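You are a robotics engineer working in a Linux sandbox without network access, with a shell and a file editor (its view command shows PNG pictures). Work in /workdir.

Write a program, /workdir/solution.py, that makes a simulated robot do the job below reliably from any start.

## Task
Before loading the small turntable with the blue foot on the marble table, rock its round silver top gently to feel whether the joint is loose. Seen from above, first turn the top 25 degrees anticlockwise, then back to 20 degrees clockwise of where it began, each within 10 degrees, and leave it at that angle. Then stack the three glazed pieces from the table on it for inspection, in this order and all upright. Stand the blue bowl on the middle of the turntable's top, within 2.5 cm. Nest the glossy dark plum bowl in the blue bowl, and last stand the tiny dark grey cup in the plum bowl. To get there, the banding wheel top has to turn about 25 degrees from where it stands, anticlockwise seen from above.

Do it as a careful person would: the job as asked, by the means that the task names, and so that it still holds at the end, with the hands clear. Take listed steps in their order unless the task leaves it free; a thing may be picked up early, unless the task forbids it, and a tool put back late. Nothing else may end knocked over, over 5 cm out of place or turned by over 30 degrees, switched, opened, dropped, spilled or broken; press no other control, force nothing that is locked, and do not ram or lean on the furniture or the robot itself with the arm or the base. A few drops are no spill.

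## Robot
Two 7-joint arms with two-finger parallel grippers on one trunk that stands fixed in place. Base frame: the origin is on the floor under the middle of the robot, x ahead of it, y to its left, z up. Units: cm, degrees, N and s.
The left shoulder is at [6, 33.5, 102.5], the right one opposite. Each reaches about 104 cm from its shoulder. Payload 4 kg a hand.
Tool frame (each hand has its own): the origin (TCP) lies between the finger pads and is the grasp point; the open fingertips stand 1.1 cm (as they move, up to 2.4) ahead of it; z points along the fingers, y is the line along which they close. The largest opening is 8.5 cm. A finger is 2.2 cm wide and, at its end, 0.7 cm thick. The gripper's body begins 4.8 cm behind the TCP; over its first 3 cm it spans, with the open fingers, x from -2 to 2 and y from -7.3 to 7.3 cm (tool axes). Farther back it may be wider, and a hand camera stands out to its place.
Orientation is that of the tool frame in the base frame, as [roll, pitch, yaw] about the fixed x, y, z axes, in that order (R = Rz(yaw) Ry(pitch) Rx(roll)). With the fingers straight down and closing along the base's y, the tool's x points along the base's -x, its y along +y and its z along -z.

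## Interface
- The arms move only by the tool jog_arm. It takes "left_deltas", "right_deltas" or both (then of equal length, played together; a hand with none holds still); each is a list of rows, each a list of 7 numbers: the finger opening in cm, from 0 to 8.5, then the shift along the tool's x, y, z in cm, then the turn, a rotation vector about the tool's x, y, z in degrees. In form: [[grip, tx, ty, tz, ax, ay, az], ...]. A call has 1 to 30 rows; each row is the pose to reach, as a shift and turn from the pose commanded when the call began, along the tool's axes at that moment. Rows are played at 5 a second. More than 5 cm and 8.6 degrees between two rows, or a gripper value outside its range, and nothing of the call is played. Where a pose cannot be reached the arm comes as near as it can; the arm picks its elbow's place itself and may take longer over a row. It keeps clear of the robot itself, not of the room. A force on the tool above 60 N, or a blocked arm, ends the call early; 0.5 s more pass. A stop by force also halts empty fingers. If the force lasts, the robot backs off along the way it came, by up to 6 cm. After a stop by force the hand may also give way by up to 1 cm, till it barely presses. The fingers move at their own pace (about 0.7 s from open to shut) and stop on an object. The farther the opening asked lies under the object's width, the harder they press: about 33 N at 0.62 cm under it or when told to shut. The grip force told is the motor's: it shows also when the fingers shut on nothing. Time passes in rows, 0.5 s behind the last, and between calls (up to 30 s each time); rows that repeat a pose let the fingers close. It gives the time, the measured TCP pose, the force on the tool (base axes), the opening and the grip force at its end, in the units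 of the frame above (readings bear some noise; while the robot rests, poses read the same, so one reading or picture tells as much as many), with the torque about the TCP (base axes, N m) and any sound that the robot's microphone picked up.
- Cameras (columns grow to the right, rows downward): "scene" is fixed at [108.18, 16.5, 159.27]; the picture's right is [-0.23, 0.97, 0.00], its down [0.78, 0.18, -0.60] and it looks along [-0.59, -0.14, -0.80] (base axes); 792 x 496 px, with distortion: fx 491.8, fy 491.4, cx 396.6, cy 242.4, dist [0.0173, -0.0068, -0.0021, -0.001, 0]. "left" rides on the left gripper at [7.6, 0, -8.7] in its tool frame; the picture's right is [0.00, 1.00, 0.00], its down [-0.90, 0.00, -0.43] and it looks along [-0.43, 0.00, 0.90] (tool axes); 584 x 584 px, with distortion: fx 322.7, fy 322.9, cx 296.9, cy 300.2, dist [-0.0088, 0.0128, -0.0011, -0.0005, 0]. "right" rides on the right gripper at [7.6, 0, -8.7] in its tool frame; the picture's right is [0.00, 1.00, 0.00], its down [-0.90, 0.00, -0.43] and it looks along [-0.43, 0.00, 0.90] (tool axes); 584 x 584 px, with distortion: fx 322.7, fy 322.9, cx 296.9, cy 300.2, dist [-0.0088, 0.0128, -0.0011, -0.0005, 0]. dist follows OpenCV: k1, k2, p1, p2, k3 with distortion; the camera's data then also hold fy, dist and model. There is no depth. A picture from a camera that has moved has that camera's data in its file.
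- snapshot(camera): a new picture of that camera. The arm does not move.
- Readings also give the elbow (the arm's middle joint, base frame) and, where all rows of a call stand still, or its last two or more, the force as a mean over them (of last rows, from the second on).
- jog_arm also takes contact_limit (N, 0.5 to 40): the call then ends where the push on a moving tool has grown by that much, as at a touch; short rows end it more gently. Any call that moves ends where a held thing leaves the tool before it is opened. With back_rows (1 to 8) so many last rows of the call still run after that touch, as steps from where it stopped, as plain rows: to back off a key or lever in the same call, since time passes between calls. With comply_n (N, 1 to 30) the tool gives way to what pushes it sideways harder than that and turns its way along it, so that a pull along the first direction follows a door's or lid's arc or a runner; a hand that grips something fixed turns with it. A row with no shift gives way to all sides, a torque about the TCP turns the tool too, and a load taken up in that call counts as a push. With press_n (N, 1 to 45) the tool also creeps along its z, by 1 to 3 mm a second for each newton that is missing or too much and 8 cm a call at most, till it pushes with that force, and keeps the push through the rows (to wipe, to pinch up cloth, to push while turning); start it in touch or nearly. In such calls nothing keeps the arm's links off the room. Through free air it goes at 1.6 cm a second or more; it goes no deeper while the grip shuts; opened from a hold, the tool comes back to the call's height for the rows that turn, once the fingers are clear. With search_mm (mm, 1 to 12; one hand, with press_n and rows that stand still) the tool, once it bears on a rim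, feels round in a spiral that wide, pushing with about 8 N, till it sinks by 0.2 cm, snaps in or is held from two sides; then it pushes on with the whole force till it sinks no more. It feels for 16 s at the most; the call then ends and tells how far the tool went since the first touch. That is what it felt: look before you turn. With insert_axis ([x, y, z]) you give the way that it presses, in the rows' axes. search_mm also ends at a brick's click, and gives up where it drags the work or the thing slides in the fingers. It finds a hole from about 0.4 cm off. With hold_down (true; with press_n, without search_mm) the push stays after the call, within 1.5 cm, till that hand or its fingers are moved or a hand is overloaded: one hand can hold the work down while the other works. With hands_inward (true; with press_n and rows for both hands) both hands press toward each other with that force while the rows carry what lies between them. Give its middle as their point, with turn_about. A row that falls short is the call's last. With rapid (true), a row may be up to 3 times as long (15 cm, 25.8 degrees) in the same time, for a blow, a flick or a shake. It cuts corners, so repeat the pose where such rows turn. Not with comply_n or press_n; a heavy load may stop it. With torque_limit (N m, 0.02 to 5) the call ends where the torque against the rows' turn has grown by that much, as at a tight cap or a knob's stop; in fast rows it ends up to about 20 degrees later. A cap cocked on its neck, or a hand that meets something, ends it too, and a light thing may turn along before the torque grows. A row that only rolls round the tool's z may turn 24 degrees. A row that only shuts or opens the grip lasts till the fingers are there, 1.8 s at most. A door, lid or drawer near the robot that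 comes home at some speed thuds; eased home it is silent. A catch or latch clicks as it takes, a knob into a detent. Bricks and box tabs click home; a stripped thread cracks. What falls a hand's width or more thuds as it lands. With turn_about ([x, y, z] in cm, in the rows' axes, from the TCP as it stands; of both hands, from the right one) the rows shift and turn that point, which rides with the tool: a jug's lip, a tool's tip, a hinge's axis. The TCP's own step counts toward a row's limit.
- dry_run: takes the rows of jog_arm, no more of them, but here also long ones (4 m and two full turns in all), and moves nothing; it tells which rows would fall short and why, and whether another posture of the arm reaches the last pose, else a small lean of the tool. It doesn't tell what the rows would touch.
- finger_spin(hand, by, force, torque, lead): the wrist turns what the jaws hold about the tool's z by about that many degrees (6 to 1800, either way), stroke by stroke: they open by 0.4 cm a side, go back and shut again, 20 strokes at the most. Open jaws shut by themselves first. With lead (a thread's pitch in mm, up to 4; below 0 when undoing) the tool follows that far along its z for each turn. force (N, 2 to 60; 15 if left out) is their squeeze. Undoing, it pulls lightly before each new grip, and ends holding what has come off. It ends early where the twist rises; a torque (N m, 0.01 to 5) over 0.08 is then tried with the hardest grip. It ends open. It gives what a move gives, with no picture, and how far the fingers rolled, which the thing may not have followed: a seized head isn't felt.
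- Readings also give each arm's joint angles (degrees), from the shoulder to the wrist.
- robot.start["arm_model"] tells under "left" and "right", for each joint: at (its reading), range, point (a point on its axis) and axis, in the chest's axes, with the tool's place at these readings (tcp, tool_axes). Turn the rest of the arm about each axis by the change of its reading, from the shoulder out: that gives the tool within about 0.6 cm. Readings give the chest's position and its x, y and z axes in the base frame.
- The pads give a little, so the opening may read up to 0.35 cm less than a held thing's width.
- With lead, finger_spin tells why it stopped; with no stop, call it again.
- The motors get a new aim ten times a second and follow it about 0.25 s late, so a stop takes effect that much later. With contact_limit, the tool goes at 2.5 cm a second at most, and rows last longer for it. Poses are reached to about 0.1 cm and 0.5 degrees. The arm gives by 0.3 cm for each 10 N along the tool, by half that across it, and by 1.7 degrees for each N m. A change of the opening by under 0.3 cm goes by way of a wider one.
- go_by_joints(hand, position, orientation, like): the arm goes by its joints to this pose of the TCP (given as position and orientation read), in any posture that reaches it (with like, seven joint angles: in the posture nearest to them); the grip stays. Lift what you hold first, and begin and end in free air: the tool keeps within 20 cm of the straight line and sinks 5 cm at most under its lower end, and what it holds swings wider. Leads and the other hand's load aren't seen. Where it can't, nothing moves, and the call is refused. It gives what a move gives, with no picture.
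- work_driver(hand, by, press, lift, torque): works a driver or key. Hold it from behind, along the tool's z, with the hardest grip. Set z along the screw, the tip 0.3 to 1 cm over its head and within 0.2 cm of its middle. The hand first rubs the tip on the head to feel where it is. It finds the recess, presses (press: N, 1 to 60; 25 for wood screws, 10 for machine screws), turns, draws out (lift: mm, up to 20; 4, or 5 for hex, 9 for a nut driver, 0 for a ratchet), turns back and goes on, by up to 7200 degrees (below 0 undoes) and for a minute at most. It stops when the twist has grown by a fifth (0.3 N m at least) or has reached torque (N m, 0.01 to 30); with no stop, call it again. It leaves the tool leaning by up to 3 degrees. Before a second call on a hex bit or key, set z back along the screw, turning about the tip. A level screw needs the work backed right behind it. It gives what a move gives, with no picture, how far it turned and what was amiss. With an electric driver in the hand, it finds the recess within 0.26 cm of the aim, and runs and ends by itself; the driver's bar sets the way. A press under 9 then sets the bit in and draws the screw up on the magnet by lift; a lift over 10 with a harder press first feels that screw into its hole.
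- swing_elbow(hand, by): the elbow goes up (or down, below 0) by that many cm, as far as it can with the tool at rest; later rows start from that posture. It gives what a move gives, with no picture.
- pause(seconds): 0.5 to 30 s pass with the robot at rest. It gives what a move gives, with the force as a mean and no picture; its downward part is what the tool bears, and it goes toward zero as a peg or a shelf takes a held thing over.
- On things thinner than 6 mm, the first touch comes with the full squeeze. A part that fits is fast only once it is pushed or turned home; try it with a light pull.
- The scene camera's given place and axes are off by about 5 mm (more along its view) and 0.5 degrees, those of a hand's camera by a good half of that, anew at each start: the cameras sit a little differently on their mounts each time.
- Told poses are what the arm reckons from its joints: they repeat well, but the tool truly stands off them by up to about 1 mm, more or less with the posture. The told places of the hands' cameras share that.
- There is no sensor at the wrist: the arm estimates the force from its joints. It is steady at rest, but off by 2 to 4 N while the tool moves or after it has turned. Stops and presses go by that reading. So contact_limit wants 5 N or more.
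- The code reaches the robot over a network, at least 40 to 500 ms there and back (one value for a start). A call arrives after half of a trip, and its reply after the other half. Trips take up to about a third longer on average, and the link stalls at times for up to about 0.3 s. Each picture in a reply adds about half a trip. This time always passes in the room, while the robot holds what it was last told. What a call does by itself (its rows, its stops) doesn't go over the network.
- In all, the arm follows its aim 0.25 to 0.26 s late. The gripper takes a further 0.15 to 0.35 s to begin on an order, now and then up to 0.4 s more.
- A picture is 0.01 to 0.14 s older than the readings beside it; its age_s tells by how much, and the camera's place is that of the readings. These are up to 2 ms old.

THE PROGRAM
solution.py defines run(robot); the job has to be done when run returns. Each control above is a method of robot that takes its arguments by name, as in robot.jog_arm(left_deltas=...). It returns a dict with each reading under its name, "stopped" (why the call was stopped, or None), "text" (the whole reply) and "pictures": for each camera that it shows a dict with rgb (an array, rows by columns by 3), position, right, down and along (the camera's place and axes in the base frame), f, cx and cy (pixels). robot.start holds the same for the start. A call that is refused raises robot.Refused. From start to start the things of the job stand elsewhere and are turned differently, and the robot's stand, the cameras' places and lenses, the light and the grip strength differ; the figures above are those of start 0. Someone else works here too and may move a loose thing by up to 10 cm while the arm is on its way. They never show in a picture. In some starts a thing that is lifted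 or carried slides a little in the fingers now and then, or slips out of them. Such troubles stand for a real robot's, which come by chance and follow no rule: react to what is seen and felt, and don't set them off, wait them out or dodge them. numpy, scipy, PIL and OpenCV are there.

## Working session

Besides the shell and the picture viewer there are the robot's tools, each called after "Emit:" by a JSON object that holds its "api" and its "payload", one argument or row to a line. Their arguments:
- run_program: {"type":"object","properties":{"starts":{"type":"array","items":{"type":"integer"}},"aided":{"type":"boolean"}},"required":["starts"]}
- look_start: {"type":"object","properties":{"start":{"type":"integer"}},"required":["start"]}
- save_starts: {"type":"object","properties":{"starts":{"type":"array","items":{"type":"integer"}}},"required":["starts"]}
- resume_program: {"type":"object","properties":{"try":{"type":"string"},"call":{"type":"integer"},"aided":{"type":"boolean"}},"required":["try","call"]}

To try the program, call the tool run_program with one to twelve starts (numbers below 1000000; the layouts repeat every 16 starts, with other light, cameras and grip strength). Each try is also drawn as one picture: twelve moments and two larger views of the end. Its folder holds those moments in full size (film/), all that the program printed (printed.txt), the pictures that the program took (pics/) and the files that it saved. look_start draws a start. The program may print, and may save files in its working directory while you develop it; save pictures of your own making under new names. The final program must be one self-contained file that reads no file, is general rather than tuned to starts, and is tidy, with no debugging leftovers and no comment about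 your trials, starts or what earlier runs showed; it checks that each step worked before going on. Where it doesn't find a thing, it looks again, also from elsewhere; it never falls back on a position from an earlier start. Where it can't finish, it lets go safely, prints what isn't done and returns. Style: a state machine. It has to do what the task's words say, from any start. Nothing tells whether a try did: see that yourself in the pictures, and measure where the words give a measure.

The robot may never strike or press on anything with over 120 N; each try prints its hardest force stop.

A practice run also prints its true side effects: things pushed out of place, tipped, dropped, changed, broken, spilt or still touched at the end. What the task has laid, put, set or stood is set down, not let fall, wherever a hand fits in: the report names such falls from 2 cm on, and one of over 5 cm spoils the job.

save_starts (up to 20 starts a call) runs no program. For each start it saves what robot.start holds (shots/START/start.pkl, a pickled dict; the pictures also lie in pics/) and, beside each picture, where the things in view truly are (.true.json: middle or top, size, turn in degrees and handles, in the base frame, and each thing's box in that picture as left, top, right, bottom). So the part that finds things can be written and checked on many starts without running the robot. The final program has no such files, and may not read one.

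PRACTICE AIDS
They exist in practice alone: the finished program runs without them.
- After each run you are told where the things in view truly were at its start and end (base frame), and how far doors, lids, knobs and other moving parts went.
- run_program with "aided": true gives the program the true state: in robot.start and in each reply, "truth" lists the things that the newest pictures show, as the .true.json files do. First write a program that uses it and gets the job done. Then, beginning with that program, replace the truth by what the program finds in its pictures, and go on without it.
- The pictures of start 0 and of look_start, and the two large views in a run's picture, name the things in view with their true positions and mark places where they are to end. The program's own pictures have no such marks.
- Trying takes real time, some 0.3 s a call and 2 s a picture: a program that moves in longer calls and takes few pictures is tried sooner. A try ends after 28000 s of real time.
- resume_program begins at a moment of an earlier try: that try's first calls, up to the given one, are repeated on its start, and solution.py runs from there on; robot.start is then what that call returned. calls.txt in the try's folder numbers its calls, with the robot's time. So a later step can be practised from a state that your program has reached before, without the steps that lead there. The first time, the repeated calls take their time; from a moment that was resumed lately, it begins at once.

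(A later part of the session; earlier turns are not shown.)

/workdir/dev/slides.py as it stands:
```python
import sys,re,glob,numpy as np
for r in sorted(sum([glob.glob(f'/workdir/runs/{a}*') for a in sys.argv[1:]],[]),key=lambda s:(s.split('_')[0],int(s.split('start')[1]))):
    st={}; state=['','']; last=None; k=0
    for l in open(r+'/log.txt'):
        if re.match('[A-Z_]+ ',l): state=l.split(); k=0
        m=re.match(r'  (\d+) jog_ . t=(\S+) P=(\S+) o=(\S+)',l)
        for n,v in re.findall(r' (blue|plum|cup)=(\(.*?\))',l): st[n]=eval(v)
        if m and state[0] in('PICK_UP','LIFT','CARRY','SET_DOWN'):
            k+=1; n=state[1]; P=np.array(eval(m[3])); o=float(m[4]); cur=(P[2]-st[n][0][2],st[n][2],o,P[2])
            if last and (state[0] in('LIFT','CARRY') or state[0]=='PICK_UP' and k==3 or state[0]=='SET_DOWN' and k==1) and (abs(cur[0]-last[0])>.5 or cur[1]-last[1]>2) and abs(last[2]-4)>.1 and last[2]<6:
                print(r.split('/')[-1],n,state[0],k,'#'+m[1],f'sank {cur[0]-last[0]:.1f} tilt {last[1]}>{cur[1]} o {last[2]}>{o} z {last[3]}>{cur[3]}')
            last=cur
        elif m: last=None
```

```bash
cd /workdir; python dev/rep2.py 028; python dev/slides.py 028
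```

```text
028_start224 68.8 [0, 0, 0] 0.3/0 0.0/0 0.0/0 []
028_start225 71.4 [0, 0, 0] 0.1/0 1.6/2 0.0/0 ['TURN_WHEEL cup']
028_start227 70.0 [0, 0, 0] 0.0/1 1.4/4 0.0/1 ['moved-plum@APPR']
028_start229 69.5 [0, 0, 0] 0.3/0 1.5/1 0.0/0 []
028_start231 72.3 [0, 6, 6] 0.1/1 1.3/1 0.1/0 ['moved-plum@APPR']
028_start232 69.8 [0, 0, 0] 0.1/1 1.3/1 0.0/1 []
028_start233 71.5 [0, 0, 0] 0.0/1 1.6/1 0.0/0 []
028_start235 71.4 [0, 0, 0] 0.1/2 1.6/1 0.1/4 ['moved-blue@APPR', 'cup 2.2 tip10 T room1.3 risk0.0000', 'moved-cup@PICK', 'cup 2.2 tip10 T room1.3 risk0.0000', 'moved-cup@PICK', 'cup 2.2 tip10 T room1.3 risk0.0000']
028_start236 70.6 [0, 5, 5] 0.0/0 1.2/3 0.1/1 ['moved-plum@APPR', 'cup: cup']
028_start237 69.3 [0, 1, 1] 0.1/0 1.5/1 0.1/0 []
028_start238 73.4 [0, 0, 0] 0.1/1 1.3/4 0.0/0 []
028_start239 70.8 [0, 0, 0] 0.0/0 1.2/4 0.0/0 ['TURN_WHEEL cup']
028_start224 plum LIFT 1 #59 sank 0.6 tilt 2>3 o 0.35>0.39 z 84.83>100.18
028_start224 plum SET_DOWN 1 #63 sank 1.0 tilt 2>5 o 0.39>0.39 z 100.1>93.09
028_start232 plum PICK_UP 3 #57 sank 1.0 tilt 4>4 o 0.36>0.4 z 82.82>84.72
028_start235 blue SET_DOWN 1 #49 sank 0.7 tilt 4>3 o 0.4>0.4 z 93.34>90.8
028_start235 cup PICK_UP 3 #93 sank 14.7 tilt 0>0 o 2.2>2.2 z 84.38>99.06
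028_start235 cup PICK_UP 3 #105 sank 14.6 tilt 0>0 o 2.2>2.2 z 84.47>99.05
028_start238 plum CARRY 1 #61 sank 0.6 tilt 8>3 o 0.71>0.71 z 98.98>99.16
```

```bash
cd /workdir; ls; ls runs | tail -20; wc -l dev/p*.py; cat dev/mk.sh
```

```text
dev
pics
runs
shots
solution.py
start0
v
023_start5
024_start3
025_start5
026_start211
027_start15
027_start2
027_start4
027_start8
028_start224
028_start225
028_start227
028_start229
028_start231
028_start232
028_start233
028_start235
028_start236
028_start237
028_start238
028_start239
  533 dev/p1_vision.py
  331 dev/p2_motion.py
  492 dev/p3_job.py
   18 dev/prof.py
 1374 total
cd /workdir; cat dev/p1_vision.py dev/p2_motion.py dev/p3_job.py > dev/sol.py
if [ "$1" = final ]; then cp dev/sol.py solution.py; else cat dev/sol.py dev/trace.py $2 > solution.py; fi
python -c "import ast;ast.parse(open('solution.py').read())"
```

```bash
cd /workdir; cat dev/p3_job.py
```

```text
# ---------------------------------------------------------------- the job

ROCKING = (25.0, -20.0)  # Anticlockwise from where the top began; it stays at the last.
ANGLE_SLACK, ANGLE_DRIFT, ANGLE_LIMIT = 4.0, 5.0, 10.0
CENTRE_SLACK, CENTRE_LIMIT = 1.3, 2.5
MOST_LEAN = 12.0
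HEADROOM = 4.5  # Between a carried piece and the stack.
MOST_VISITS = 10  # To one state, for one step of the job.

# How a hand is held to look at a place.
Stance = namedtuple("Stance", "over_table aside slant")
HIGH, CLOSE, LOW = Stance(34.0, 6.0, 20.0), Stance(22.0, 6.0, 20.0), Stance(18.0, 8.0, 33.0)
EASY_ROLL = 145.0
ROLLS_AROUND = (EASY_ROLL, 80.0, -80.0, -145.0)

DUTY = {
    "blue": "stand the blue bowl on the middle of the turntable",
    "plum": "nest the plum bowl in the blue bowl",
    "cup": "stand the cup in the plum bowl",
}


class State(Enum):
    FIND_WHEEL = auto()
    INSPECT = auto()
    TURN_WHEEL = auto()
    FIND_PIECE = auto()
    STUDY_FALLEN_CUP = auto()
    APPROACH = auto()
    PICK_UP = auto()
    LIFT = auto()
    CARRY = auto()
    SET_DOWN = auto()
    PUT_BACK = auto()
    RECOVER = auto()
    FINISH = auto()


class Job:
    """The state machine. Each state is the method of its name, which returns the next state."""

    def __init__(self, robot):
        readings = dict(robot.start)
        self.troubles = (Snag, robot.Refused)
        self.arms = [Arm(robot, readings, name) for name in ("left", "right")]
        self.wheel = None  # The middle of its top.
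        self.first_smear = None
        self.angle = None
        self.aims = list(ROCKING)  # The angles that the top has yet to reach.
        self.stack = {}  # The poses of the pieces that are in place.
        self.loose = {}  # The poses of the others, as last seen.
        self.scene = self.clutter = None
        self.grasp = None
        self.held = None  # The pose of the piece in the tool frame.
        self.target = None  # The pose in which it is to be set down.
        self.hitch = None

    def run(self):
        state, visits = State.FIND_WHEEL, Counter()
        while state is not State.FINISH and visits[state, self.piece] < MOST_VISITS:
            visits[state, self.piece] += 1
            try:
                state = getattr(self, state.name.lower())()
            except self.troubles as trouble:
                state, self.hitch = State.RECOVER, str(trouble)
        self.finish()

    # ---- states

    def find_wheel(self):
        """Spot the wheel in the scene and confirm it with a hand camera; else search the table."""
        for arm in self.arms:
            self.park(arm)
        z, loaded = TABLE_Z + WHEEL_HEIGHT, bool(self.stack)
        self.look_at_scene()
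        for place in self.on_table(spot_wheel(self.scene, WORK_AREA, z, loaded))[:3] + self.viewpoints():
            self.wheel = find_wheel(self.look_from_above(place), around(place, 30.0), z, loaded)
            if self.wheel is not None:
                return State.INSPECT
        raise Snag("the turntable was not found")

    def inspect(self):
        """See how the top is turned and what stands on it, and decide what comes next."""
        expected, self.stack, self.angle, found = len(self.stack), {}, None, False
        for stance, roll in [*product((CLOSE, LOW), [self.roll_to_smear()]), *product([LOW], ROLLS_AROUND)]:
            self.arm.move(self.viewing(self.wheel, stance, roll))
            view = self.arm.look()
            found |= self.read_wheel(view)
            if self.angle is not None and len(self.stack) >= expected:
                break
        if not found or (self.aims and self.angle is None):
            self.hitch = "the turntable's top could not be made out"
            return State.FIND_WHEEL
        if self.aims and abs(self.angle - self.aim) <= ANGLE_SLACK:
            self.aims.pop(0)
        misfit = self.strike_misfit(fell=len(self.stack) > expected)
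        if misfit:
            return self.go_for(misfit, view)
        if self.aims or (self.angle is not None and abs(self.angle - self.aim) > ANGLE_DRIFT):
            return State.TURN_WHEEL
        return State.FIND_PIECE if self.piece else State.FINISH

    def turn_wheel(self):
        """Rest the fingertips on the top, or on the middle of its load, and turn it with the wrist."""
        arm = self.arm
        if "cup" in self.stack:
            spot, arm.grip = mouth("cup", self.stack["cup"]), 3.5
        else:
            spot, arm.grip = self.seat(), 2.5 if self.stack else WIDE_OPEN
        by = float(np.clip(wrap(self.angle - self.aim), -70.0, 70.0))
        rotation = facing(bearing(spot - arm.shoulder) - arm.side * 120 + by / 2)
        touch = Tool(spot + UP * tip_reach(arm.grip), rotation)
        arm.move(shifted(touch, UP * 9.0))
        arm.move(shifted(touch, UP * 1.5), STEADY)
        if not arm.feel(shifted(touch, -UP * 1.2), CREEP, force=5, leeway=2.0):
            raise Snag("the fingers did not meet the turntable")
        angles = [0.0, 0.0, *np.linspace(0.0, by, min(int(abs(by) / 2.5) + 3, 27)), by]
        arm.jog([(0, 0, 0, 0, 0, angle) for angle in angles], press_n=8)
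        arm.move(shifted(arm.tool, UP * 0.9), CREEP)
        arm.move(shifted(arm.tool, UP * 8.0), STEADY)
        arm.grip = WIDE_OPEN
        return State.INSPECT

    def find_piece(self):
        """Spot the loose pieces in the scene and confirm the next with a hand camera; else search for it."""
        name = self.piece
        self.look_at_scene()
        spots = {other: self.on_table(spot_piece(self.scene, other, WORK_AREA, TABLE_Z))
                 for other in PIECES if other not in self.stack}
        self.loose.update({other: Pose(places[0], UP) for other, places in spots.items() if places})
        places = spots[name][:3]
        if name == "cup":
            places[1:1] = self.on_table(spot_piece(self.scene, "fallen cup", WORK_AREA, TABLE_Z))[:2]
        for place in places + self.viewpoints():
            view = self.look_from_above(place)
            poses = {other: find_loose(view, self.scene, other, around(place, 30.0)) for other in spots}
            self.loose.update({other: pose for other, pose in poses.items() if pose})
            if poses[name]:
                return self.go_for(poses[name], view)
        raise Snag("the next piece was not found on the table")

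    def study_fallen_cup(self):
        """Look at the cup from several sides, since one picture may not tell where its mouth is."""
        spot = waist("cup", self.loose["cup"]) - UP * height("cup") / 2
        self.take(self.nearer_arm(spot))
        views = []
        for tool in self.clear_views(spot, CLOSE)[:3]:
            self.arm.move(tool)
            views.append(self.arm.look())
        fit = cup_at(views, spot)
        self.loose["cup"] = fit.pose
        self.clutter = Clutter([self.scene, *views], self.wheel, fit.pose)
        return State.APPROACH if fit.support > CUP_CONFIRMED else State.FIND_PIECE

    def approach(self):
        """Bring the open fingers just over the piece, and see that it still stands there."""
        name, pose = self.piece, self.loose[self.piece]
        self.grasp = choose_grasp(self.arms, name, pose, self.obstacles(), self.clutter)
        if self.grasp is None:
            raise Snag("no hand gets at the next piece")
        self.take(self.grasp.arm)
        self.arm.grip = self.grasp.jaws.ready
        self.arm.move_near(overhead(backed(self.grasp.tool, LEAD_IN)))
        self.arm.move(backed(self.grasp.tool, LEAD_IN), STEADY)
        return State.PICK_UP if self.follow_piece() else self.back_off(State.FIND_PIECE)

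    def pick_up(self):
        """Lower the fingers round the piece, look once more, grip it and lift it."""
        arm, name = self.arm, self.piece
        arm.feel(self.grasp.tool, SLOW, force=8, leeway=0.7 if name == "cup" else 0.4)
        if not self.follow_piece():
            return self.back_off(State.FIND_PIECE)
        arm.set_grip(self.grasp.jaws.squeeze)
        self.held = pose_in_tool(self.loose[name], arm.tool)
        self.check_grip()
        arm.move_near(shifted(arm.tool, UP * 2.0), SLOW)
        return State.LIFT

    def lift(self):
        """Raise the piece till it is seen to hang higher than the stack, however it sits in the fingers."""
        arm = self.arm
        for _ in range(4):
            self.read_hold(arm.look())
            if arm.opening < self.grasp.jaws.firm:
                self.hitch = "the piece slid half out of the fingers"
                return State.PUT_BACK
            rise = self.rise_needed(arm.tool)
            if rise < 1.0:
                return State.CARRY
            arm.move_near(shifted(arm.tool, UP * rise), STEADY)
        raise Snag("the piece does not rise with the hand")

    def carry(self):
        """Carry the piece over its seat, or to a roomy place where the grasp does not suit the stack."""
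        arm = self.arm
        goal = easiest_hold(arm, self.held, self.seat(), [UP]) if self.grasp.use is Use.STACK else self.aside()
        self.target = pose_in_base(self.held, goal)
        arm.move_near(shifted(goal, UP * self.rise_needed(goal)), STEADY)
        return State.SET_DOWN

    def set_down(self):
        """Level the piece, centre it over its place, lower it and let go."""
        arm, name, stacking = self.arm, self.piece, self.grasp.use is Use.STACK
        view = arm.look()
        self.read_hold(view)
        if stacking:
            if not self.read_seat(view):
                self.hitch = "the place for the next piece was not where it had been"
                return State.PUT_BACK
            self.target = Pose(self.seat(), UP)
        arm.move(self.over_target(1.5 if name == "blue" else 3.0), 2 * SLOW)
        self.read_hold(arm.look())
        if name == "cup":
            arm.feel(self.over_target(-0.6), CREEP, force=5, leeway=1.6)
        elif name == "plum" and stacking:
            arm.feel(self.nesting(), 2 * CREEP, force=8, leeway=0.4)
        else:
            arm.feel(self.over_target(0.1), 2 * CREEP, force=8, leeway=0.7)
        self.let_go()
        if stacking:
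            self.stack[name] = self.target
        return self.back_off(State.INSPECT if stacking else State.FIND_PIECE)

    def put_back(self):
        """Set the held piece down where it was taken from."""
        arm, origin = self.arm, self.grasp.tool
        if span(arm.tool.position, origin.position) > 3.0:
            arm.move_near(shifted(arm.tool, UP * max(self.rise_needed(arm.tool), 0.0)), STEADY)
            arm.move_near(shifted(origin, UP * self.rise_needed(origin)), STEADY)
        if arm.tool.position[2] > origin.position[2] + 6.0:
            arm.move_near(shifted(origin, UP * 6.0), STEADY)
        arm.feel(origin, SLOW, force=6, leeway=5.0)
        self.let_go()
        return self.back_off(State.FIND_WHEEL)

    def recover(self):
        """After a snag, go on with a piece that is still held; else get clear and take stock."""
        if self.holding():
            return State.LIFT
        if self.held:
            self.let_go()
        return self.back_off(State.FIND_WHEEL if self.wheel is None else State.INSPECT)

    def finish(self):
        """Put back what is still held, take the hands clear, and tell how the job stands."""
        try:
            if self.holding():
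                self.put_back()
            self.back_off(State.FINISH)
            for arm in self.arms:
                self.park(arm)
        except self.troubles as trouble:
            print(f"Not done: take the hands clear ({trouble}).")
        undone = self.undone()
        for duty in undone:
            print(f"Not done: {duty}.")
        if not undone:
            print(f"Done: the top was rocked and stands at {self.angle:+.0f} degrees, with the pieces stacked on it.")
        elif self.hitch:
            print(f"The last trouble was that {self.hitch}.")

    def strike_misfit(self, fell):
        """Strike a piece off the stack that is off the middle, or fell there; gives its pose, if any."""
        if self.piece == "plum" and (fell or span(self.stack["blue"].foot, self.wheel) > CENTRE_SLACK):
            return self.stack.pop("blue")
        if self.piece is None and fell:
            return Pose(mouth("cup", self.stack.pop("cup")) - UP * height("cup"), UP)
        if self.piece == "cup":
            fit = cup_at([self.arm.look()], self.seat())
            return fit.pose if fit.support > CUP_CONFIRMED else None
        return None

    def go_for(self, pose, view):
        """Note how the next piece rests and what is around it; gives the state that deals with that."""
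        self.loose[self.piece] = pose
        self.clutter = Clutter([self.scene, view], self.wheel, self.loose.get("cup"))
        return State.STUDY_FALLEN_CUP if fallen(pose) else State.APPROACH

    # ---- what is known

    @property
    def piece(self):
        """The next piece to go on the stack, if any."""
        return next((name for name in PIECES if name not in self.stack), None)

    @property
    def aim(self):
        return self.aims[0] if self.aims else ROCKING[-1]

    def seat(self):
        """Where the next piece's foot belongs."""
        return floor(list(self.stack.values())[-1]) if self.stack else self.wheel

    def summit(self):
        """The height of the wheel with its load."""
        return max([self.wheel[2]] + [placed(shell(name, 12), pose)[:, 2].max() for name, pose in self.stack.items()])

    def rise_needed(self, tool):
        """How much higher than in that pose the tool must be to carry its piece over the stack."""
        body = placed(shell(self.piece, 24), pose_in_base(self.held, tool))
        return self.summit() + HEADROOM - body[:, 2].min()

    def obstacles(self):
        """The wheel and the pieces, all but the next one."""
        pieces = [Cylinder(waist(name, pose) + UP * height(name) / 2, radius(name) + 0.2)
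                  for name, pose in {**self.loose, **self.stack}.items() if name != self.piece]
        return pieces if self.wheel is None else pieces + [Cylinder(self.wheel, WHEEL_RADIUS)]

    def nearer_arm(self, place):
        return min(self.arms, key=lambda arm: span(place, arm.shoulder))

    def holding(self):
        return self.held is not None and self.arm.opening > self.grasp.jaws.squeeze + 0.12

    def undone(self):
        duties = [f"turn the top to {aim:+.0f} degrees" for aim in self.aims]
        if not self.aims and self.angle is None:
            duties.append("confirm that the top has kept its angle")
        elif not self.aims and abs(self.angle - ROCKING[-1]) > ANGLE_LIMIT:
            duties.append(f"leave the top at {ROCKING[-1]:+.0f} degrees")
        if "blue" in self.stack and span(self.stack["blue"].foot, self.wheel) > CENTRE_LIMIT:
            duties.append(DUTY["blue"])
        return duties + [DUTY[name] for name in PIECES
                         if name not in self.stack or lean(self.stack[name].axis) > MOST_LEAN]

    # ---- looking

    def look_at_scene(self):
        self.scene = View(self.arm.call("snapshot", camera="scene")["pictures"]["scene"])
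        for arm in self.arms:
            arm.hide_in(self.scene)

    def on_table(self, places):
        table = cv2.dilate(self.scene.tabletop(), np.ones((9, 9), np.uint8))
        return [place for place in places if self.scene.at(table, flat(place) + UP * TABLE_Z)[0] > 0.5]

    def viewpoints(self):
        """Places whose views together cover the work area, the nearest first."""
        places = grid((55.0, 80.0), (-25.0, 25.0), 25.0, TABLE_Z)
        return sorted(places, key=lambda place: span(place, self.arm.tool.position))

    def roll_to_smear(self):
        """The wrist's roll that brings the camera nearest to the side on which the smear shows."""
        if self.first_smear is None or self.aims:
            return EASY_ROLL
        roll = self.arm.side * (bearing(self.wheel - self.arm.shoulder) - smear_lobe(self.first_smear) - self.aim)
        return float(np.clip(roll % 360.0, 90.0, 160.0))

    def viewing(self, place, stance, roll=EASY_ROLL):
        """A tool pose whose camera sees the place aslant, ahead of the fingers."""
        side = bearing(place - self.arm.shoulder) - self.arm.side * roll
        position = flat(place) + stance.aside * heading(side) + UP * (TABLE_Z + stance.over_table)
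        return self.arm.within_reach(Tool(position, facing(side, tipped(side + 180.0, stance.slant))))

    def clear_views(self, place, stance):
        """Tool poses that see the place from all round; those that the stack hinders come last."""
        def sight(tool):
            return min(clearance(np.linspace(place, to_base(HAND_CAMERA, tool), 20)[2:], self.obstacles()), 3.0)

        return sorted((self.viewing(place, stance, roll) for roll in ROLLS_AROUND), key=lambda tool: -sight(tool))

    def look_from_above(self, place):
        self.take(self.nearer_arm(place))
        self.arm.move(self.clear_views(place, HIGH)[0])
        return self.arm.look()

    def read_wheel(self, view):
        """Note what the picture shows of the top's middle, angle and load; tells whether the middle was found."""
        stack = find_stack(view, self.wheel)
        if len(stack) > len(self.stack):
            self.stack = stack
        for name, pose in self.stack.items():
            view.hide(placed(shell(name, 36), pose), margin=3)
        middle = fit_rings(view, self.wheel, 1.5)
        if middle is not None and self.angle is None:
            self.wheel = middle
            smear = read_smear(view, middle)
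            self.first_smear = self.first_smear or smear
            self.angle = smear_turn(self.first_smear, smear)
        return middle is not None

    def read_seat(self, view):
        """Find what the held piece is to stand on, in a picture that shows both; tells whether it is there."""
        view.hide(placed(shell(self.piece, 36), pose_in_base(self.held, self.arm.tool)), margin=4)
        if self.stack:
            name, pose = list(self.stack.items())[-1]
            fit = fit_piece(view, name, pose)
            found = fit.support > 0.6 and fit.seen > 0.15
            self.stack[name] = fit.pose if found else pose
        else:
            middle = fit_rings(view, self.wheel, 1.5)
            found = middle is not None
            self.wheel = middle if found else self.wheel
        return found

    def read_hold(self, view):
        """Note how the piece now sits in the fingers."""
        self.check_grip()
        name, tool = self.piece, self.arm.tool
        prior = CUP_IN_HAND if name == "cup" else BOWL_IN_HAND
        fit = fit_piece(view, name, pose_in_base(self.held, tool), prior, backed(tool, -1.5).position, tool.rotation)
        if fit.support > 0.5 and fit.seen > 0.15 and not fallen(self.loose[name]):
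            self.held = pose_in_tool(fit.pose, tool)

    def follow_piece(self):
        """Look at the piece again; tells whether it stands about where the grasp expects it."""
        name, before = self.piece, self.loose[self.piece]
        view = self.arm.look()
        prior = ATILT if lean(before.axis) > 0.0 else ON_A_LEVEL
        fit = match_cup(view, before) if fallen(before) else fit_piece(view, name, before, prior)
        shift = mouth(name, fit.pose) - mouth(name, before)
        if fit.support < (CUP_CONFIRMED if fallen(before) else 0.35) or np.linalg.norm(shift) > 0.8:
            return False
        self.loose[name] = fit.pose
        self.grasp = self.grasp._replace(tool=shifted(self.grasp.tool, shift))
        return True

    # ---- small moves

    def check_grip(self):
        if not self.holding():
            raise Snag("the piece is not in the fingers")

    def let_go(self):
        self.held = None
        self.arm.set_grip(self.grasp.jaws.release)

    def placing(self, foot, axis):
        """The tool pose nearest the present one that has the held piece along that axis with its foot there."""
        rotation = self.arm.tool.rotation
        rotation = turn(swing(rotation @ self.held.axis, axis)) @ rotation
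        return Tool(foot - rotation @ self.held.foot, rotation)

    def over_target(self, gap):
        return self.placing(self.target.foot + UP * gap, self.target.axis)

    def aside(self):
        """The tool pose in which to stand the piece at a roomy place, or lay it there with its mouth in reach."""
        def crowding(points):
            return 20 * ramp(clearance(points, self.obstacles()), 2.5, 0.0) + 500 * self.clutter.risk(points)

        arm = self.arm
        near = flat(arm.tool.position) + UP * TABLE_Z
        place = spare_place(self.scene, self.piece, near, arm, self.obstacles())
        if place is None:
            raise Snag("there is no room to take a better hold of the piece")
        if self.grasp.use is Use.STAND_ASIDE:
            return easiest_hold(arm, self.held, place, [UP], crowding)
        axes = [lying(bearing(arm.shoulder - place) - arm.side * outward) for outward in (30, 60, 90)]
        return easiest_hold(arm, self.held, resting("cup", place, axes[1]).foot, axes, crowding)

    def nesting(self):
        """The tool pose in which to let go of the plum bowl.

        No finger fits between the bowls, so the outer one stays just over the blue rim while the far side
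        dips. The foot swings toward the hand as the bowl settles, so it starts a little beyond the middle.
        """
        inward = unit(flat(self.target.foot - self.arm.tool.position))
        for dip in np.radians(range(5)):
            goal = self.placing(self.target.foot + 0.2 * inward, unit(UP + dip * inward))
            drop = self.summit() + 0.12 - to_base(hand_points(self.grasp.jaws.release), goal)[:, 2].min()
            if drop <= 1.5:
                break
        return shifted(goal, UP * max(drop, 0.2))

    def back_off(self, then):
        """Draw the empty hand out along its fingers, and raise it over everything around."""
        arm = self.arm
        if arm.tool.position[2] < FREE_Z - 2.0:
            arm.move(backed(arm.tool, 3.5), SLOW)
            arm.move_near(overhead(arm.tool))
        arm.grip = WIDE_OPEN
        return then

    def take(self, arm):
        """Work on with this arm, with the other out of its way."""
        if arm is not self.arm:
            self.park(self.arm)
        self.arm = arm

    def park(self, arm):
        arm.grip = WIDE_OPEN
        rest = Tool(np.array([40.0, 36.0 * arm.side, TABLE_Z + 34.0]), facing(-135.0 * arm.side))
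        if span(arm.tool.position, rest.position) > 0.5:
            arm.move(rest)


def run(robot):
    Job(robot).run()
```

```bash
cd /workdir; cat dev/p1_vision.py
```

```text
"""Rock the banding wheel, then stack the blue bowl, the plum bowl and the cup on it.

Units are cm, degrees and N. Places are in the base frame unless told otherwise.
The file has four parts: shapes, seeing, moving, and the job's state machine.
"""
from collections import Counter, namedtuple
from enum import Enum, auto
from functools import lru_cache
from itertools import product

import cv2
import numpy as np
from scipy.ndimage import gaussian_filter1d
from scipy.spatial.transform import Rotation

# ---------------------------------------------------------------- shapes

UP = np.array([0.0, 0.0, 1.0])
TABLE_Z = 76.0
FREE_Z = TABLE_Z + 23.0  # Over the things that stand near the job.
WORK_AREA = ((30.0, 102.0), (-58.0, 64.0))

WHEEL_RADIUS, WHEEL_HEIGHT = 9.0, 6.4
WHEEL_RINGS = (4.2, 6.8, WHEEL_RADIUS)

# Outer profiles, as (radius, height over the foot).
BOWL = np.array([(3.0, 0.0), (4.6, 1.4), (5.8, 2.7), (6.65, 4.3), (7.15, 6.1), (7.0, 6.3)])
PROFILE = {
    "blue": BOWL,
    "bowls": BOWL,  # The blue bowl, with or without the plum one in it.
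    "plum": BOWL * 0.9,
    "cup": np.array([(1.7, 0.0), (2.15, 0.7), (2.33, 1.8), (2.3, 4.45), (2.2, 4.6)]),
    "fallen cup": np.array([(2.8, 0.0), (2.8, 2.4)]),  # Its rough bulk up to half its height, whichever way it lies.
}
PIECES = ("blue", "plum", "cup")
FLOOR = 0.6
WALL = 0.42
LYING_LEAN = 83.0  # Of the cup on its side.

Pose = namedtuple("Pose", "foot axis")


def unit(vector):
    return vector / max(np.linalg.norm(vector), 1e-9)


def flat(vector):
    return np.array([vector[0], vector[1], 0.0])


def span(a, b):
    """Distance between two places, seen from above."""
    return float(np.hypot(a[0] - b[0], a[1] - b[1]))


def heading(degrees):
    return np.array([np.cos(np.radians(degrees)), np.sin(np.radians(degrees)), 0.0])


def tipped(toward, degrees):
    """The downward direction, tipped toward a bearing."""
    return heading(toward) * np.sin(np.radians(degrees)) - UP * np.cos(np.radians(degrees))


def bearing(vector):
    return float(np.degrees(np.arctan2(vector[1], vector[0])))


def wrap(degrees):
    return (degrees + 180.0) % 360.0 - 180.0


def turn(vector):
    return Rotation.from_rotvec(vector, degrees=True).as_matrix()


def swing(a, b):
    """The shortest rotation vector that takes direction a to direction b."""
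    normal = np.cross(a, b)
    return unit(normal) * np.degrees(np.arctan2(np.linalg.norm(normal), a @ b))


def lean(axis):
    return float(np.degrees(np.arccos(np.clip(axis[2], -1.0, 1.0))))


def ramp(value, low, high):
    return np.clip((value - low) / (high - low), 0.0, 1.0)


def circle(radius, count, z=0.0):
    angle = np.arange(count) * 2 * np.pi / count
    return np.c_[radius * np.cos(angle), radius * np.sin(angle), np.full(count, z)]


def grid(x_range, y_range, step, z):
    x, y = np.meshgrid(np.arange(x_range[0], x_range[1] + step / 2, step),
                       np.arange(y_range[0], y_range[1] + step / 2, step))
    return np.c_[x.ravel(), y.ravel(), np.full(x.size, z)]


def around(place, reach):
    return (place[0] - reach, place[0] + reach), (place[1] - reach, place[1] + reach)


def height(name):
    return PROFILE[name][-1, 1]


def radius(name):
    return PROFILE[name][:, 0].max()


def mouth(name, pose):
    return pose.foot + height(name) * pose.axis


def waist(name, pose):
    return pose.foot + height(name) / 2 * pose.axis


def floor(pose):
    return pose.foot + FLOOR * pose.axis


def resting(name, spot, axis):
    """The pose of a piece that stands or lies over a spot on the table."""
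    return Pose(spot + height(name) / 2 * (UP - axis), axis)


def lying(toward):
    return tipped(toward, 180.0 - LYING_LEAN)


def fallen(pose):
    return lean(pose.axis) > 45.0


def placed(points, pose):
    return points @ turn(swing(UP, pose.axis)).T + pose.foot


def shell(name, count):
    return np.vstack([circle(r, count, z) for r, z in PROFILE[name]])


def tip_reach(opening):
    """How far the fingertips stand ahead of the TCP; they swing on links."""
    return float(np.sqrt(5.7 ** 2 - (opening / 2 - 0.62) ** 2) - 3.3)


def hand_parts(opening):
    """The hand as eight-cornered blocks in the tool frame: (those ahead of its camera, the rest)."""
    def block(x, y, z, y_back=None):
        return np.array([(a, b, c) for c, ys in zip(z, (y, y_back or y)) for a in x for b in ys])

    gap, tip = opening / 2, tip_reach(opening)
    finger = [block((-1.1, 1.1), (gap, gap + 0.75), (tip, tip - 3.8)),
              block((-0.9, 0.9), (gap + 0.7, gap + 1.3), (tip - 0.6, tip - 3.8), (gap + 0.7, gap + 1.6)),
              block((-2.0, 2.0), (gap, gap + 3.0), (tip - 3.9, -7.8), (0.3, 5.2 + gap / 2))]
    front = finger + [part * [1, -1, 1] for part in finger]
    front.append(block((-2.0, 2.0), (-3.8, 3.8), (-4.8, -7.8)))
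    back = [block((-3.8, 3.8), (-3.8, 3.8), (-7.8, -13.0)),
            block((-6.2, -3.5), (-2.0, 2.0), (-7.8, -13.0)),
            block((6.3, 10.2), (-2.2, 2.2), (-8.0, -13.0)),
            block((3.5, 8.8), (-4.7, 4.7), (-13.0, -18.0)),
            block((-4.4, 4.4), (-4.4, 4.4), (-13.0, -24.0)),
            block((-5.0, 5.0), (-5.0, 5.0), (-24.0, -35.0))]
    return front, back


# ---------------------------------------------------------------- seeing

Fit = namedtuple("Fit", "pose support seen")
Smear = namedtuple("Smear", "grain known")

# How far a piece may stray from a guess: three shifts and three turns.
ON_A_LEVEL = (3.0, 3.0, 0.0, 0.0, 0.0, 0.0)
ATILT = (3.0, 3.0, 0.7, 10.0, 10.0, 0.0)
IN_A_BOWL = (0.3, 0.3, 0.2, 8.0, 8.0, 0.0)
BOWL_IN_HAND = (0.8, 0.1, 0.6, 4.0, 4.0, 4.0)
CUP_IN_HAND = (0.1, 0.05, 0.8, 0.0, 2.0, 0.0)

# The least correlation between the cup's model and a picture: in a search, and where the cup is expected.
CUP_FOUND, CUP_CONFIRMED = 0.83, 0.6

SMEAR_RADII = np.arange(1.0, 6.2, 0.1)


class View:
    """A white-balanced picture, its camera, and a mask of what the robot hides in it."""

    def __init__(self, picture, shift=0.0):
        self.place = np.asarray(picture["position"], float) + shift
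        self.axes = np.array([picture["right"], picture["down"], picture["along"]], float)
        self.focal = np.array([picture["f"], picture.get("fy", picture["f"])])
        self.middle = np.array([picture["cx"], picture["cy"]])
        self.dist = np.asarray(picture.get("dist", np.zeros(5)), float)
        rgb = cv2.GaussianBlur(np.asarray(picture["rgb"], np.float32), (0, 0), 0.7)
        pixels = rgb[::4, ::4].reshape(-1, 3)
        level = pixels.min(axis=1)
        self.rgb = rgb / np.maximum(np.median(pixels[level >= 0.8 * np.percentile(level, 95)], axis=0), 1)
        self.visible = np.ones(rgb.shape[:2], np.float32)

    def depth(self, points):
        return (points - self.place) @ self.axes[2]

    def project(self, points):
        local = (points - self.place) @ self.axes.T
        xy = np.clip(local[..., :2] / np.maximum(local[..., 2:], 0.3), -8, 8)
        x, y = np.clip(xy[..., 0], -1.2, 1.2), np.clip(xy[..., 1], -1.2, 1.2)
        k1, k2, p1, p2, k3 = self.dist
        r2 = x * x + y * y
        skew = np.stack([2 * p1 * x * y + p2 * (r2 + 2 * x * x), p1 * (r2 + 2 * y * y) + 2 * p2 * x * y], -1)
        return (xy * (1 + r2 * (k1 + r2 * (k2 + r2 * k3)))[..., None] + skew) * self.focal + self.middle

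    def hide(self, points, margin=2):
        """Mask the convex body that these points span."""
        if self.depth(points).min() > 0.5:
            hull = cv2.convexHull(np.rint(self.project(points)).astype(np.int32))
            cv2.fillConvexPoly(self.visible, hull, 0.0)
            cv2.polylines(self.visible, [hull], True, 0.0, 2 * margin + 1)

    def likeness(self, name):
        """For each pixel, from 0 to 1, how much it looks like the named stuff."""
        r, g, b = cv2.split(self.rgb)
        if name == "blue":
            return ramp((b - r) / (b + r + 0.1), 0.06, 0.26) * ramp(b - g, 0.0, 0.03)
        if name == "plum":
            return ramp((r - g) / (r + g + 0.06), 0.12, 0.36) * ramp((g - b) / (abs(r - g) + 0.01), 0.36, 0.18)
        if name == "bowls":
            return np.minimum(self.likeness("blue") + self.likeness("plum"), 1.0)
        if "cup" in name:
            shade = ramp(g, 0.42, 0.12) if name == "cup" else ramp(g, 0.55, 0.38)  # The inside is the darker.
            return (shade * ramp((g - b + 0.005) / (g + b + 0.03), 0.07, 0.14)
                    * ramp((r - g) / (r + g + 0.06), 0.36, 0.26) * ramp(r - g, -0.03, -0.005))
        if name == "clay":
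            return (ramp((r - b) / (r + b + 0.1), 0.07, 0.13) * ramp(b, 0.25, 0.35)
                    * ramp((r - g) / (abs(r - b) + 0.01), 0.42, 0.52))
        if name == "pale":
            return ramp(b, 0.22, 0.38) * ramp(abs(r - b) / (r + b + 0.1), 0.13, 0.08)
        return ramp(np.maximum(r, b), 0.7, 0.3)

    def tabletop(self):
        """A mask of the table with all that stands on it: the hull of the largest pale patch."""
        pale = ((self.likeness("pale") * self.visible > 0.5) & (self.rgb.min(axis=2) > 0.6)).astype(np.uint8)
        pale = cv2.morphologyEx(pale, cv2.MORPH_OPEN, np.ones((5, 5), np.uint8))
        patches, _ = cv2.findContours(pale, cv2.RETR_EXTERNAL, cv2.CHAIN_APPROX_SIMPLE)
        mask = np.zeros_like(self.visible)
        if patches:
            cv2.fillConvexPoly(mask, cv2.convexHull(max(patches, key=cv2.contourArea)), 1.0)
        return mask

    def at(self, image, points):
        """The image's values where these points appear."""
        return sample(image, self.project(np.atleast_2d(points))[None])[0]


def sample(image, pixels):
    """The image's values at a two-dimensional array of pixel places; zero outside it."""
    return cv2.remap(image, np.ascontiguousarray(pixels, np.float32), None, cv2.INTER_LINEAR)


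def outline(view, points, count):
    """Evenly spaced points on the outline of a convex body, and their outward normals in the picture."""
    pixels = view.project(points)
    order = cv2.convexHull(pixels.astype(np.float32), returnPoints=False).ravel()
    order = np.append(order, order[0])
    sides = np.diff(pixels[order], axis=0)
    lengths = np.linalg.norm(sides, axis=1) + 1e-9
    ends = np.append(0.0, np.cumsum(lengths))
    at = (np.arange(count) + 0.5) * ends[-1] / count
    side = np.searchsorted(ends, at) - 1
    along = np.stack([np.interp(at, ends, points[order, k]) for k in range(3)], axis=1)
    return along, sides[side, ::-1] * [1, -1] / lengths[side, None]


def find_edges(view, likeness, points, normals, reach):
    """Per outline point: how many pixels outward the stuff ends, whether that is clear, whether in view."""
    steps = np.arange(-reach - 4, reach + 5)
    pixels = view.project(points)[:, None] + steps[None, :, None] * normals[:, None]
    visible = cv2.erode(sample(view.visible, pixels), np.ones((1, 7), np.uint8)) > 0.99
    kernel = np.array([[1, 1, 1, 1, 0, -1, -1, -1, -1]], np.float32) / 4
    drop = cv2.filter2D(sample(likeness, pixels), -1, kernel, borderType=cv2.BORDER_REPLICATE) * visible
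    best = 4 + np.argmax((drop * (1 - 0.3 * abs(steps) / reach))[:, 4:-4], axis=1)
    rows = np.arange(len(points))
    window = best[:, None] + np.arange(-3, 4)
    slope = np.linalg.norm(np.gradient(sample(view.rgb, pixels), axis=1), axis=2)
    weight = slope[rows[:, None], window] ** 3 + 1e-12
    offsets = (weight * steps[window]).sum(axis=1) / weight.sum(axis=1)
    return offsets, drop[rows, best] > 0.3, visible[:, reach + 4]


def robust_step(slopes, offsets, scale, prior, so_far):
    """A Gauss-Newton step that ignores outliers; prior is how far each value may stray from its start."""
    step = np.zeros(len(prior))
    stiffness = 1.0 / (np.square(prior) + 1e-8)
    for _ in range(6):
        trust = 0.1 / (1 + ((offsets - slopes @ step) / scale) ** 2) ** 2
        step = np.linalg.solve(slopes.T @ (slopes * trust[:, None]) + np.diag(stiffness),
                               slopes.T @ (trust * offsets) - stiffness * so_far)
    return step


def fit_outline(view, stuff, model, prior, reach):
    """Fit a model to the edges of the stuff in the picture, from up to reach cm off.

    model(values) gives outline points, their normals and how they move per unit of each value. The
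    result is the values, the share of the visible outline that lies on an edge, and the visible share.
    """
    values = np.zeros(len(prior))
    likeness = view.likeness(stuff)
    for share in (1.0, 1.0, 0.6, 0.4, 0.25, 0.15, 0.1, 0.0, 0.0):
        points, normals, motions = model(values)
        if len(points) < 8:
            return values, 0.0, 0.0
        per_cm = view.focal[0] / max(view.depth(points).mean(), 5.0)
        wide = int(max(5, share * reach * per_cm))
        offsets, clear, visible = find_edges(view, likeness, points, normals, wide)
        slopes = np.stack([((view.project(points + 0.01 * motion) - view.project(points)) * normals).sum(1)
                           for motion in motions], axis=1) / 0.01
        values = values + robust_step(slopes[clear], offsets[clear], 0.5 * wide, prior, values)
    on_edge = clear & visible & (abs(offsets) < max(2.0, 0.14 * per_cm))
    return values, on_edge.sum() / max(visible.sum(), 1), visible.mean()


def fit_piece(view, name, guess, prior=ON_A_LEVEL, pivot=None, frame=np.eye(3), reach=1.5):
    """Refine a piece's pose by its rim; its glossy flank mirrors the table and gives no true edge.

    prior tells how far the piece may have shifted along the frame's axes and turned about them.
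    """
    body = shell(name, 72)
    pivot = mouth(name, guess) if pivot is None else pivot

    def pose_of(values):
        rotation = turn(frame @ values[3:])
        return Pose(pivot + frame @ values[:3] + rotation @ (guess.foot - pivot), rotation @ guess.axis)

    def model(values):
        pose = pose_of(values)
        points, normals = outline(view, placed(body, pose), 140)
        on_rim = (points - mouth(name, pose)) @ pose.axis > -0.4
        points, normals = points[on_rim], normals[on_rim]
        return points, normals, [*frame.T, *(np.radians(np.cross(axis, points - pivot)) for axis in frame.T)]

    values, support, seen = fit_outline(view, name, model, prior, reach)
    return Fit(pose_of(values), support, seen)


def mean_at(view, image, places, pattern):
    """For each place, the image's mean over the visible points of a pattern laid around it."""
    pixels = view.project(places[:, None] + pattern)
    seen = sample(view.visible, pixels).mean(axis=1)
    return sample(image * view.visible, pixels).mean(axis=1) / np.maximum(seen, 0.6)


def peaks(places, scores, least, apart):
    """Up to five well separated places of the highest scores, the best first."""
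    found = []
    while len(found) < 5 and scores.max(initial=0.0) > least:
        found.append(places[np.argmax(scores)])
        scores = scores * (np.linalg.norm(places - found[-1], axis=1) > apart)
    return found


def spot_piece(view, name, area, z):
    """Places at height z where the piece may stand: its colour lies within its top, and not around that."""
    size, top = radius(name), height(name)
    likeness = view.likeness(name)
    feet = grid(*area, 0.6 if "cup" in name else 1.0, z)
    feet = feet[mean_at(view, likeness, feet, circle(0.5 * size, 5, top)) > 0.3]
    if not len(feet):
        return []
    within = mean_at(view, likeness, feet, np.vstack([circle(0.7 * size, 14, top), circle(0.35 * size, 7, top)]))
    scores = within - mean_at(view, likeness, feet, circle(size + 0.8, 20, top))
    if "cup" in name:
        ground = np.maximum.reduce([view.likeness(stuff) for stuff in ("pale", "blue", "plum")])
        scores *= ramp(mean_at(view, ground, feet, circle(size + 1.8, 16)), 0.2, 0.5)
    return peaks(feet, scores, 0.4, size)


def match_cup(view, guess):
    """Shift a pose of the cup along the table till its grey body and its dark mouth best match the picture."""
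    step, half, margin = 0.125, 31, 16
    middle = waist("cup", guess)
    centre, scale = view.project(middle), step * view.focal[0] / view.depth(middle)
    ticks = np.arange(-half - margin, half + margin + 1) * scale
    pixels = centre + np.stack(np.meshgrid(ticks, ticks), axis=-1)
    r, g, b = cv2.split(cv2.morphologyEx(sample(view.rgb, pixels), cv2.MORPH_OPEN, np.ones((5, 5), np.uint8)))
    darkness = -np.log(g + 0.05) * sample(view.visible, pixels) * (r < 1.8 * g + 0.01) * (b < 1.3 * r + 0.01)
    parts = [(shell("cup", 24) * [0.94, 0.94, 1.0], 1.0 if fallen(guess) else 0.6)]
    if guess.axis @ (view.place - mouth("cup", guess)) > 0.0:
        parts.append((circle(2.0, 24, height("cup")), 1.6))
    model = np.zeros((2 * half + 1, 2 * half + 1), np.float32)
    for points, shade in parts:
        corners = (view.project(placed(points, guess)) - centre) / scale + half
        cv2.fillConvexPoly(model, cv2.convexHull(np.rint(16 * corners).astype(np.int32)), shade, shift=4)
    _, score, _, best = cv2.minMaxLoc(cv2.matchTemplate(darkness, model, cv2.TM_CCOEFF_NORMED))
    ray = middle + step * (np.array(best) - margin) @ view.axes[:2] - view.place
    shift = view.place + ray * (middle[2] - view.place[2]) / ray[2] - middle
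    return Fit(Pose(guess.foot + shift, guess.axis), score, 1.0)


def cup_at(views, spot):
    """How the cup rests near a spot, judged by all these pictures: upright, lying or upside down."""
    axes = [UP, *map(lying, range(0, 360, 10)), tipped(0.0, 0.1)]
    options = [[match_cup(view, resting("cup", spot, axis)) for view in views] for axis in axes]
    return max(max(options, key=lambda fits: sum(fit.support ** 5 for fit in fits)), key=lambda fit: fit.support)


def bowl_at(view, scene, name, spot):
    """How a bowl rests near a spot on the table: upright, or leaning the way that the scene bears out."""
    upright = fit_piece(view, name, Pose(spot, UP), reach=2.0)
    if upright.support > 0.85:
        return upright
    axes = [tipped(toward, 160.0) for toward in range(0, 360, 60)]
    fits = [fit_piece(view, name, Pose(spot + height(name) * (1.1 * UP - axis), axis), ATILT) for axis in axes]
    leaning = max(fits, key=lambda fit: fit.support + fit_piece(scene, name, fit.pose).support)
    return leaning if leaning.support > max(upright.support + 0.15, 0.75) else upright


def first_sound(fits):
    return next((fit.pose for fit in fits if fit.support > 0.6 and fit.seen > 0.4), None)


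def find_loose(view, scene, name, area):
    """The pose of the piece on the table within the area, or None."""
    spots = spot_piece(view, name, area, TABLE_Z)
    if name != "cup":
        return first_sound(bowl_at(view, scene, name, spot) for spot in spots)
    fits = (cup_at([view], spot) for spot in spots + spot_piece(view, "fallen cup", area, TABLE_Z))
    return next((fit.pose for fit in fits if fit.support > CUP_FOUND), None)


def find_nested_cup(view, seat):
    """The pose of the cup that stands near a seat in the plum bowl, by its bright lip, or None."""
    green = np.log(view.rgb[..., 1] + 0.05)
    bright = cv2.GaussianBlur(cv2.morphologyEx(green, cv2.MORPH_TOPHAT, np.ones((11, 11), np.uint8)), (0, 0), 1.0)
    lip = circle(radius("cup") - WALL / 2, 48, height("cup"))
    pose = Pose(seat, UP)
    for reach, step, sway in ((3.0, 0.15, 0.3), (0.2, 0.04, 0.1)):
        options = []
        for axis in map(unit, grid(*around(pose.axis, sway), sway / 2, 1.0)):
            feet = grid(*around(mouth("cup", pose) - height("cup") * axis, reach), step, seat[2])
            response = mean_at(view, np.sqrt(bright), feet, placed(lip, Pose(0.0, axis)))
            options.append((response.max(), Pose(feet[np.argmax(response)], axis)))
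        pose = max(options, key=lambda option: option[0])[1]
    return pose if np.mean(view.at(bright, placed(lip, pose)) > 0.45) > 0.8 else None


def find_stack(view, wheel):
    """The poses of the pieces that stand on the wheel and in one another, from the bottom up."""
    spots = spot_piece(view, "bowls", around(wheel, WHEEL_RADIUS), wheel[2])
    blue = first_sound(fit_piece(view, "bowls", Pose(spot, UP), reach=2.0) for spot in spots)
    fit = blue and fit_piece(view, "plum", Pose(floor(blue), UP), IN_A_BOWL)
    plum = fit and fit.support > 0.6 and fit.pose
    cup = plum and find_nested_cup(view, floor(plum))
    return {name: pose for name, pose in zip(PIECES, (blue, plum, cup)) if pose}


def fit_rings(view, guess, reach):
    """The middle of the wheel's top by its edge and its turned rings, within reach of a guess, or None."""
    grey = np.log(view.rgb[..., 0] + 0.1)
    lines = ramp(cv2.morphologyEx(grey, cv2.MORPH_BLACKHAT, np.ones((5, 5), np.uint8)), 0.005, 0.05)
    lines *= cv2.erode(view.rgb.min(axis=2), np.ones((3, 3), np.uint8)) > 0.15
    rings = np.vstack([circle(r, int(12 * r)) for r in WHEEL_RINGS])
    places = grid(*around(guess, reach), 0.12, guess[2])
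    response = mean_at(view, lines, places, rings)
    if response.max() - np.median(response) < 0.12:
        return None
    places = grid(*around(places[np.argmax(response)], 0.2), 0.025, guess[2])
    return places[np.argmax(mean_at(view, cv2.GaussianBlur(lines, (0, 0), 1.0), places, rings))]


def spot_wheel(view, area, z, loaded):
    """Places at height z where the wheel's top may be: a smear of clay amid a pale disc, or its load."""
    if loaded:
        return spot_piece(view, "bowls", area, z)
    places = grid(*area, 1.0, z)
    smear = mean_at(view, view.likeness("clay"), places, np.vstack([circle(0.7, 5), circle(1.8, 9)]))
    disc = mean_at(view, view.likeness("pale"), places, circle(7.2, 20))
    return peaks(places, smear * disc ** 2, 0.1, WHEEL_RADIUS)


def find_wheel(view, area, z, loaded):
    """The middle of the wheel's top within the area, or None."""
    middles = (fit_rings(view, place, 1.8 if loaded else 3.0) for place in spot_wheel(view, area, z, loaded))
    return next((middle for middle in middles if middle is not None), None)


def read_smear(view, middle):
    """The grain of the clay smear and where it is in view, each by radius and by bearing in degrees."""
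    pixels = view.project(middle + np.array([circle(r, 360) for r in SMEAR_RADII]))
    known = (sample(view.visible, pixels) > 0.99).astype(float)
    grain = sample(cv2.GaussianBlur(view.rgb[..., 0] - view.rgb[..., 2], (0, 0), 1.0), pixels) * known
    for _ in range(2):
        grain -= known * gaussian_filter1d(grain, 6, mode="wrap") / gaussian_filter1d(known + 1e-6, 6, mode="wrap")
    return Smear(grain, known)


def smear_lobe(smear):
    """The bearing in which the smear reaches out from under a bowl."""
    return int(np.argmax(gaussian_filter1d(np.square(smear.grain[SMEAR_RADII > 3.5]).sum(axis=0), 20, mode="wrap")))


def smear_turn(before, now):
    """How far the smear has turned anticlockwise between two readings, or None where that is not clear."""
    def overlap(a, b):
        spectrum = np.conj(np.fft.rfft(a, axis=1)) * np.fft.rfft(b, axis=1)
        return np.fft.irfft(SMEAR_RADII @ spectrum)

    (a, a_known), (b, b_known) = before, now
    match = overlap(a, b) / np.sqrt(np.abs(overlap(a * a, b_known) * overlap(a_known, b * b)) + 1e-9)
    best = int(np.argmax(match))
    rival = match[abs(wrap(np.arange(360) - best)) > 8].max()
    return wrap(best) if match[best] > rival + 0.24 else None


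def camera_offset(view, position, rotation, opening):
    """Where a hand camera truly sits against its told place (tool axes), judged by its fingertips."""
    gap, tip = opening / 2, tip_reach(opening)
    edge = [(0.75 + x, tip - 0.3 + z) for x, z, _ in circle(0.3, 12)[:4]] + [(1.05, tip - 3.7)]
    pad = np.array([(side * x, y, z) for (x, z), y, side in product(edge, (gap, gap + 0.73), (1, -1))])

    def model(offset):
        parts = [outline(view, (pad * [1, side, 1] - offset) @ rotation.T + position, 110) for side in (1, -1)]
        points, normals = (np.concatenate(part) for part in zip(*parts))
        local = (points - position) @ rotation + offset
        free = (local[:, 2] > tip - 0.6) | ((local[:, 0] < -0.9) & (local[:, 2] > tip - 2.8))
        return points[free], normals[free], list(-rotation.T)

    offset, support, _ = fit_outline(view, "dark", model, [0.4, 0.4, 0.4], 0.7)
    return offset, support
```

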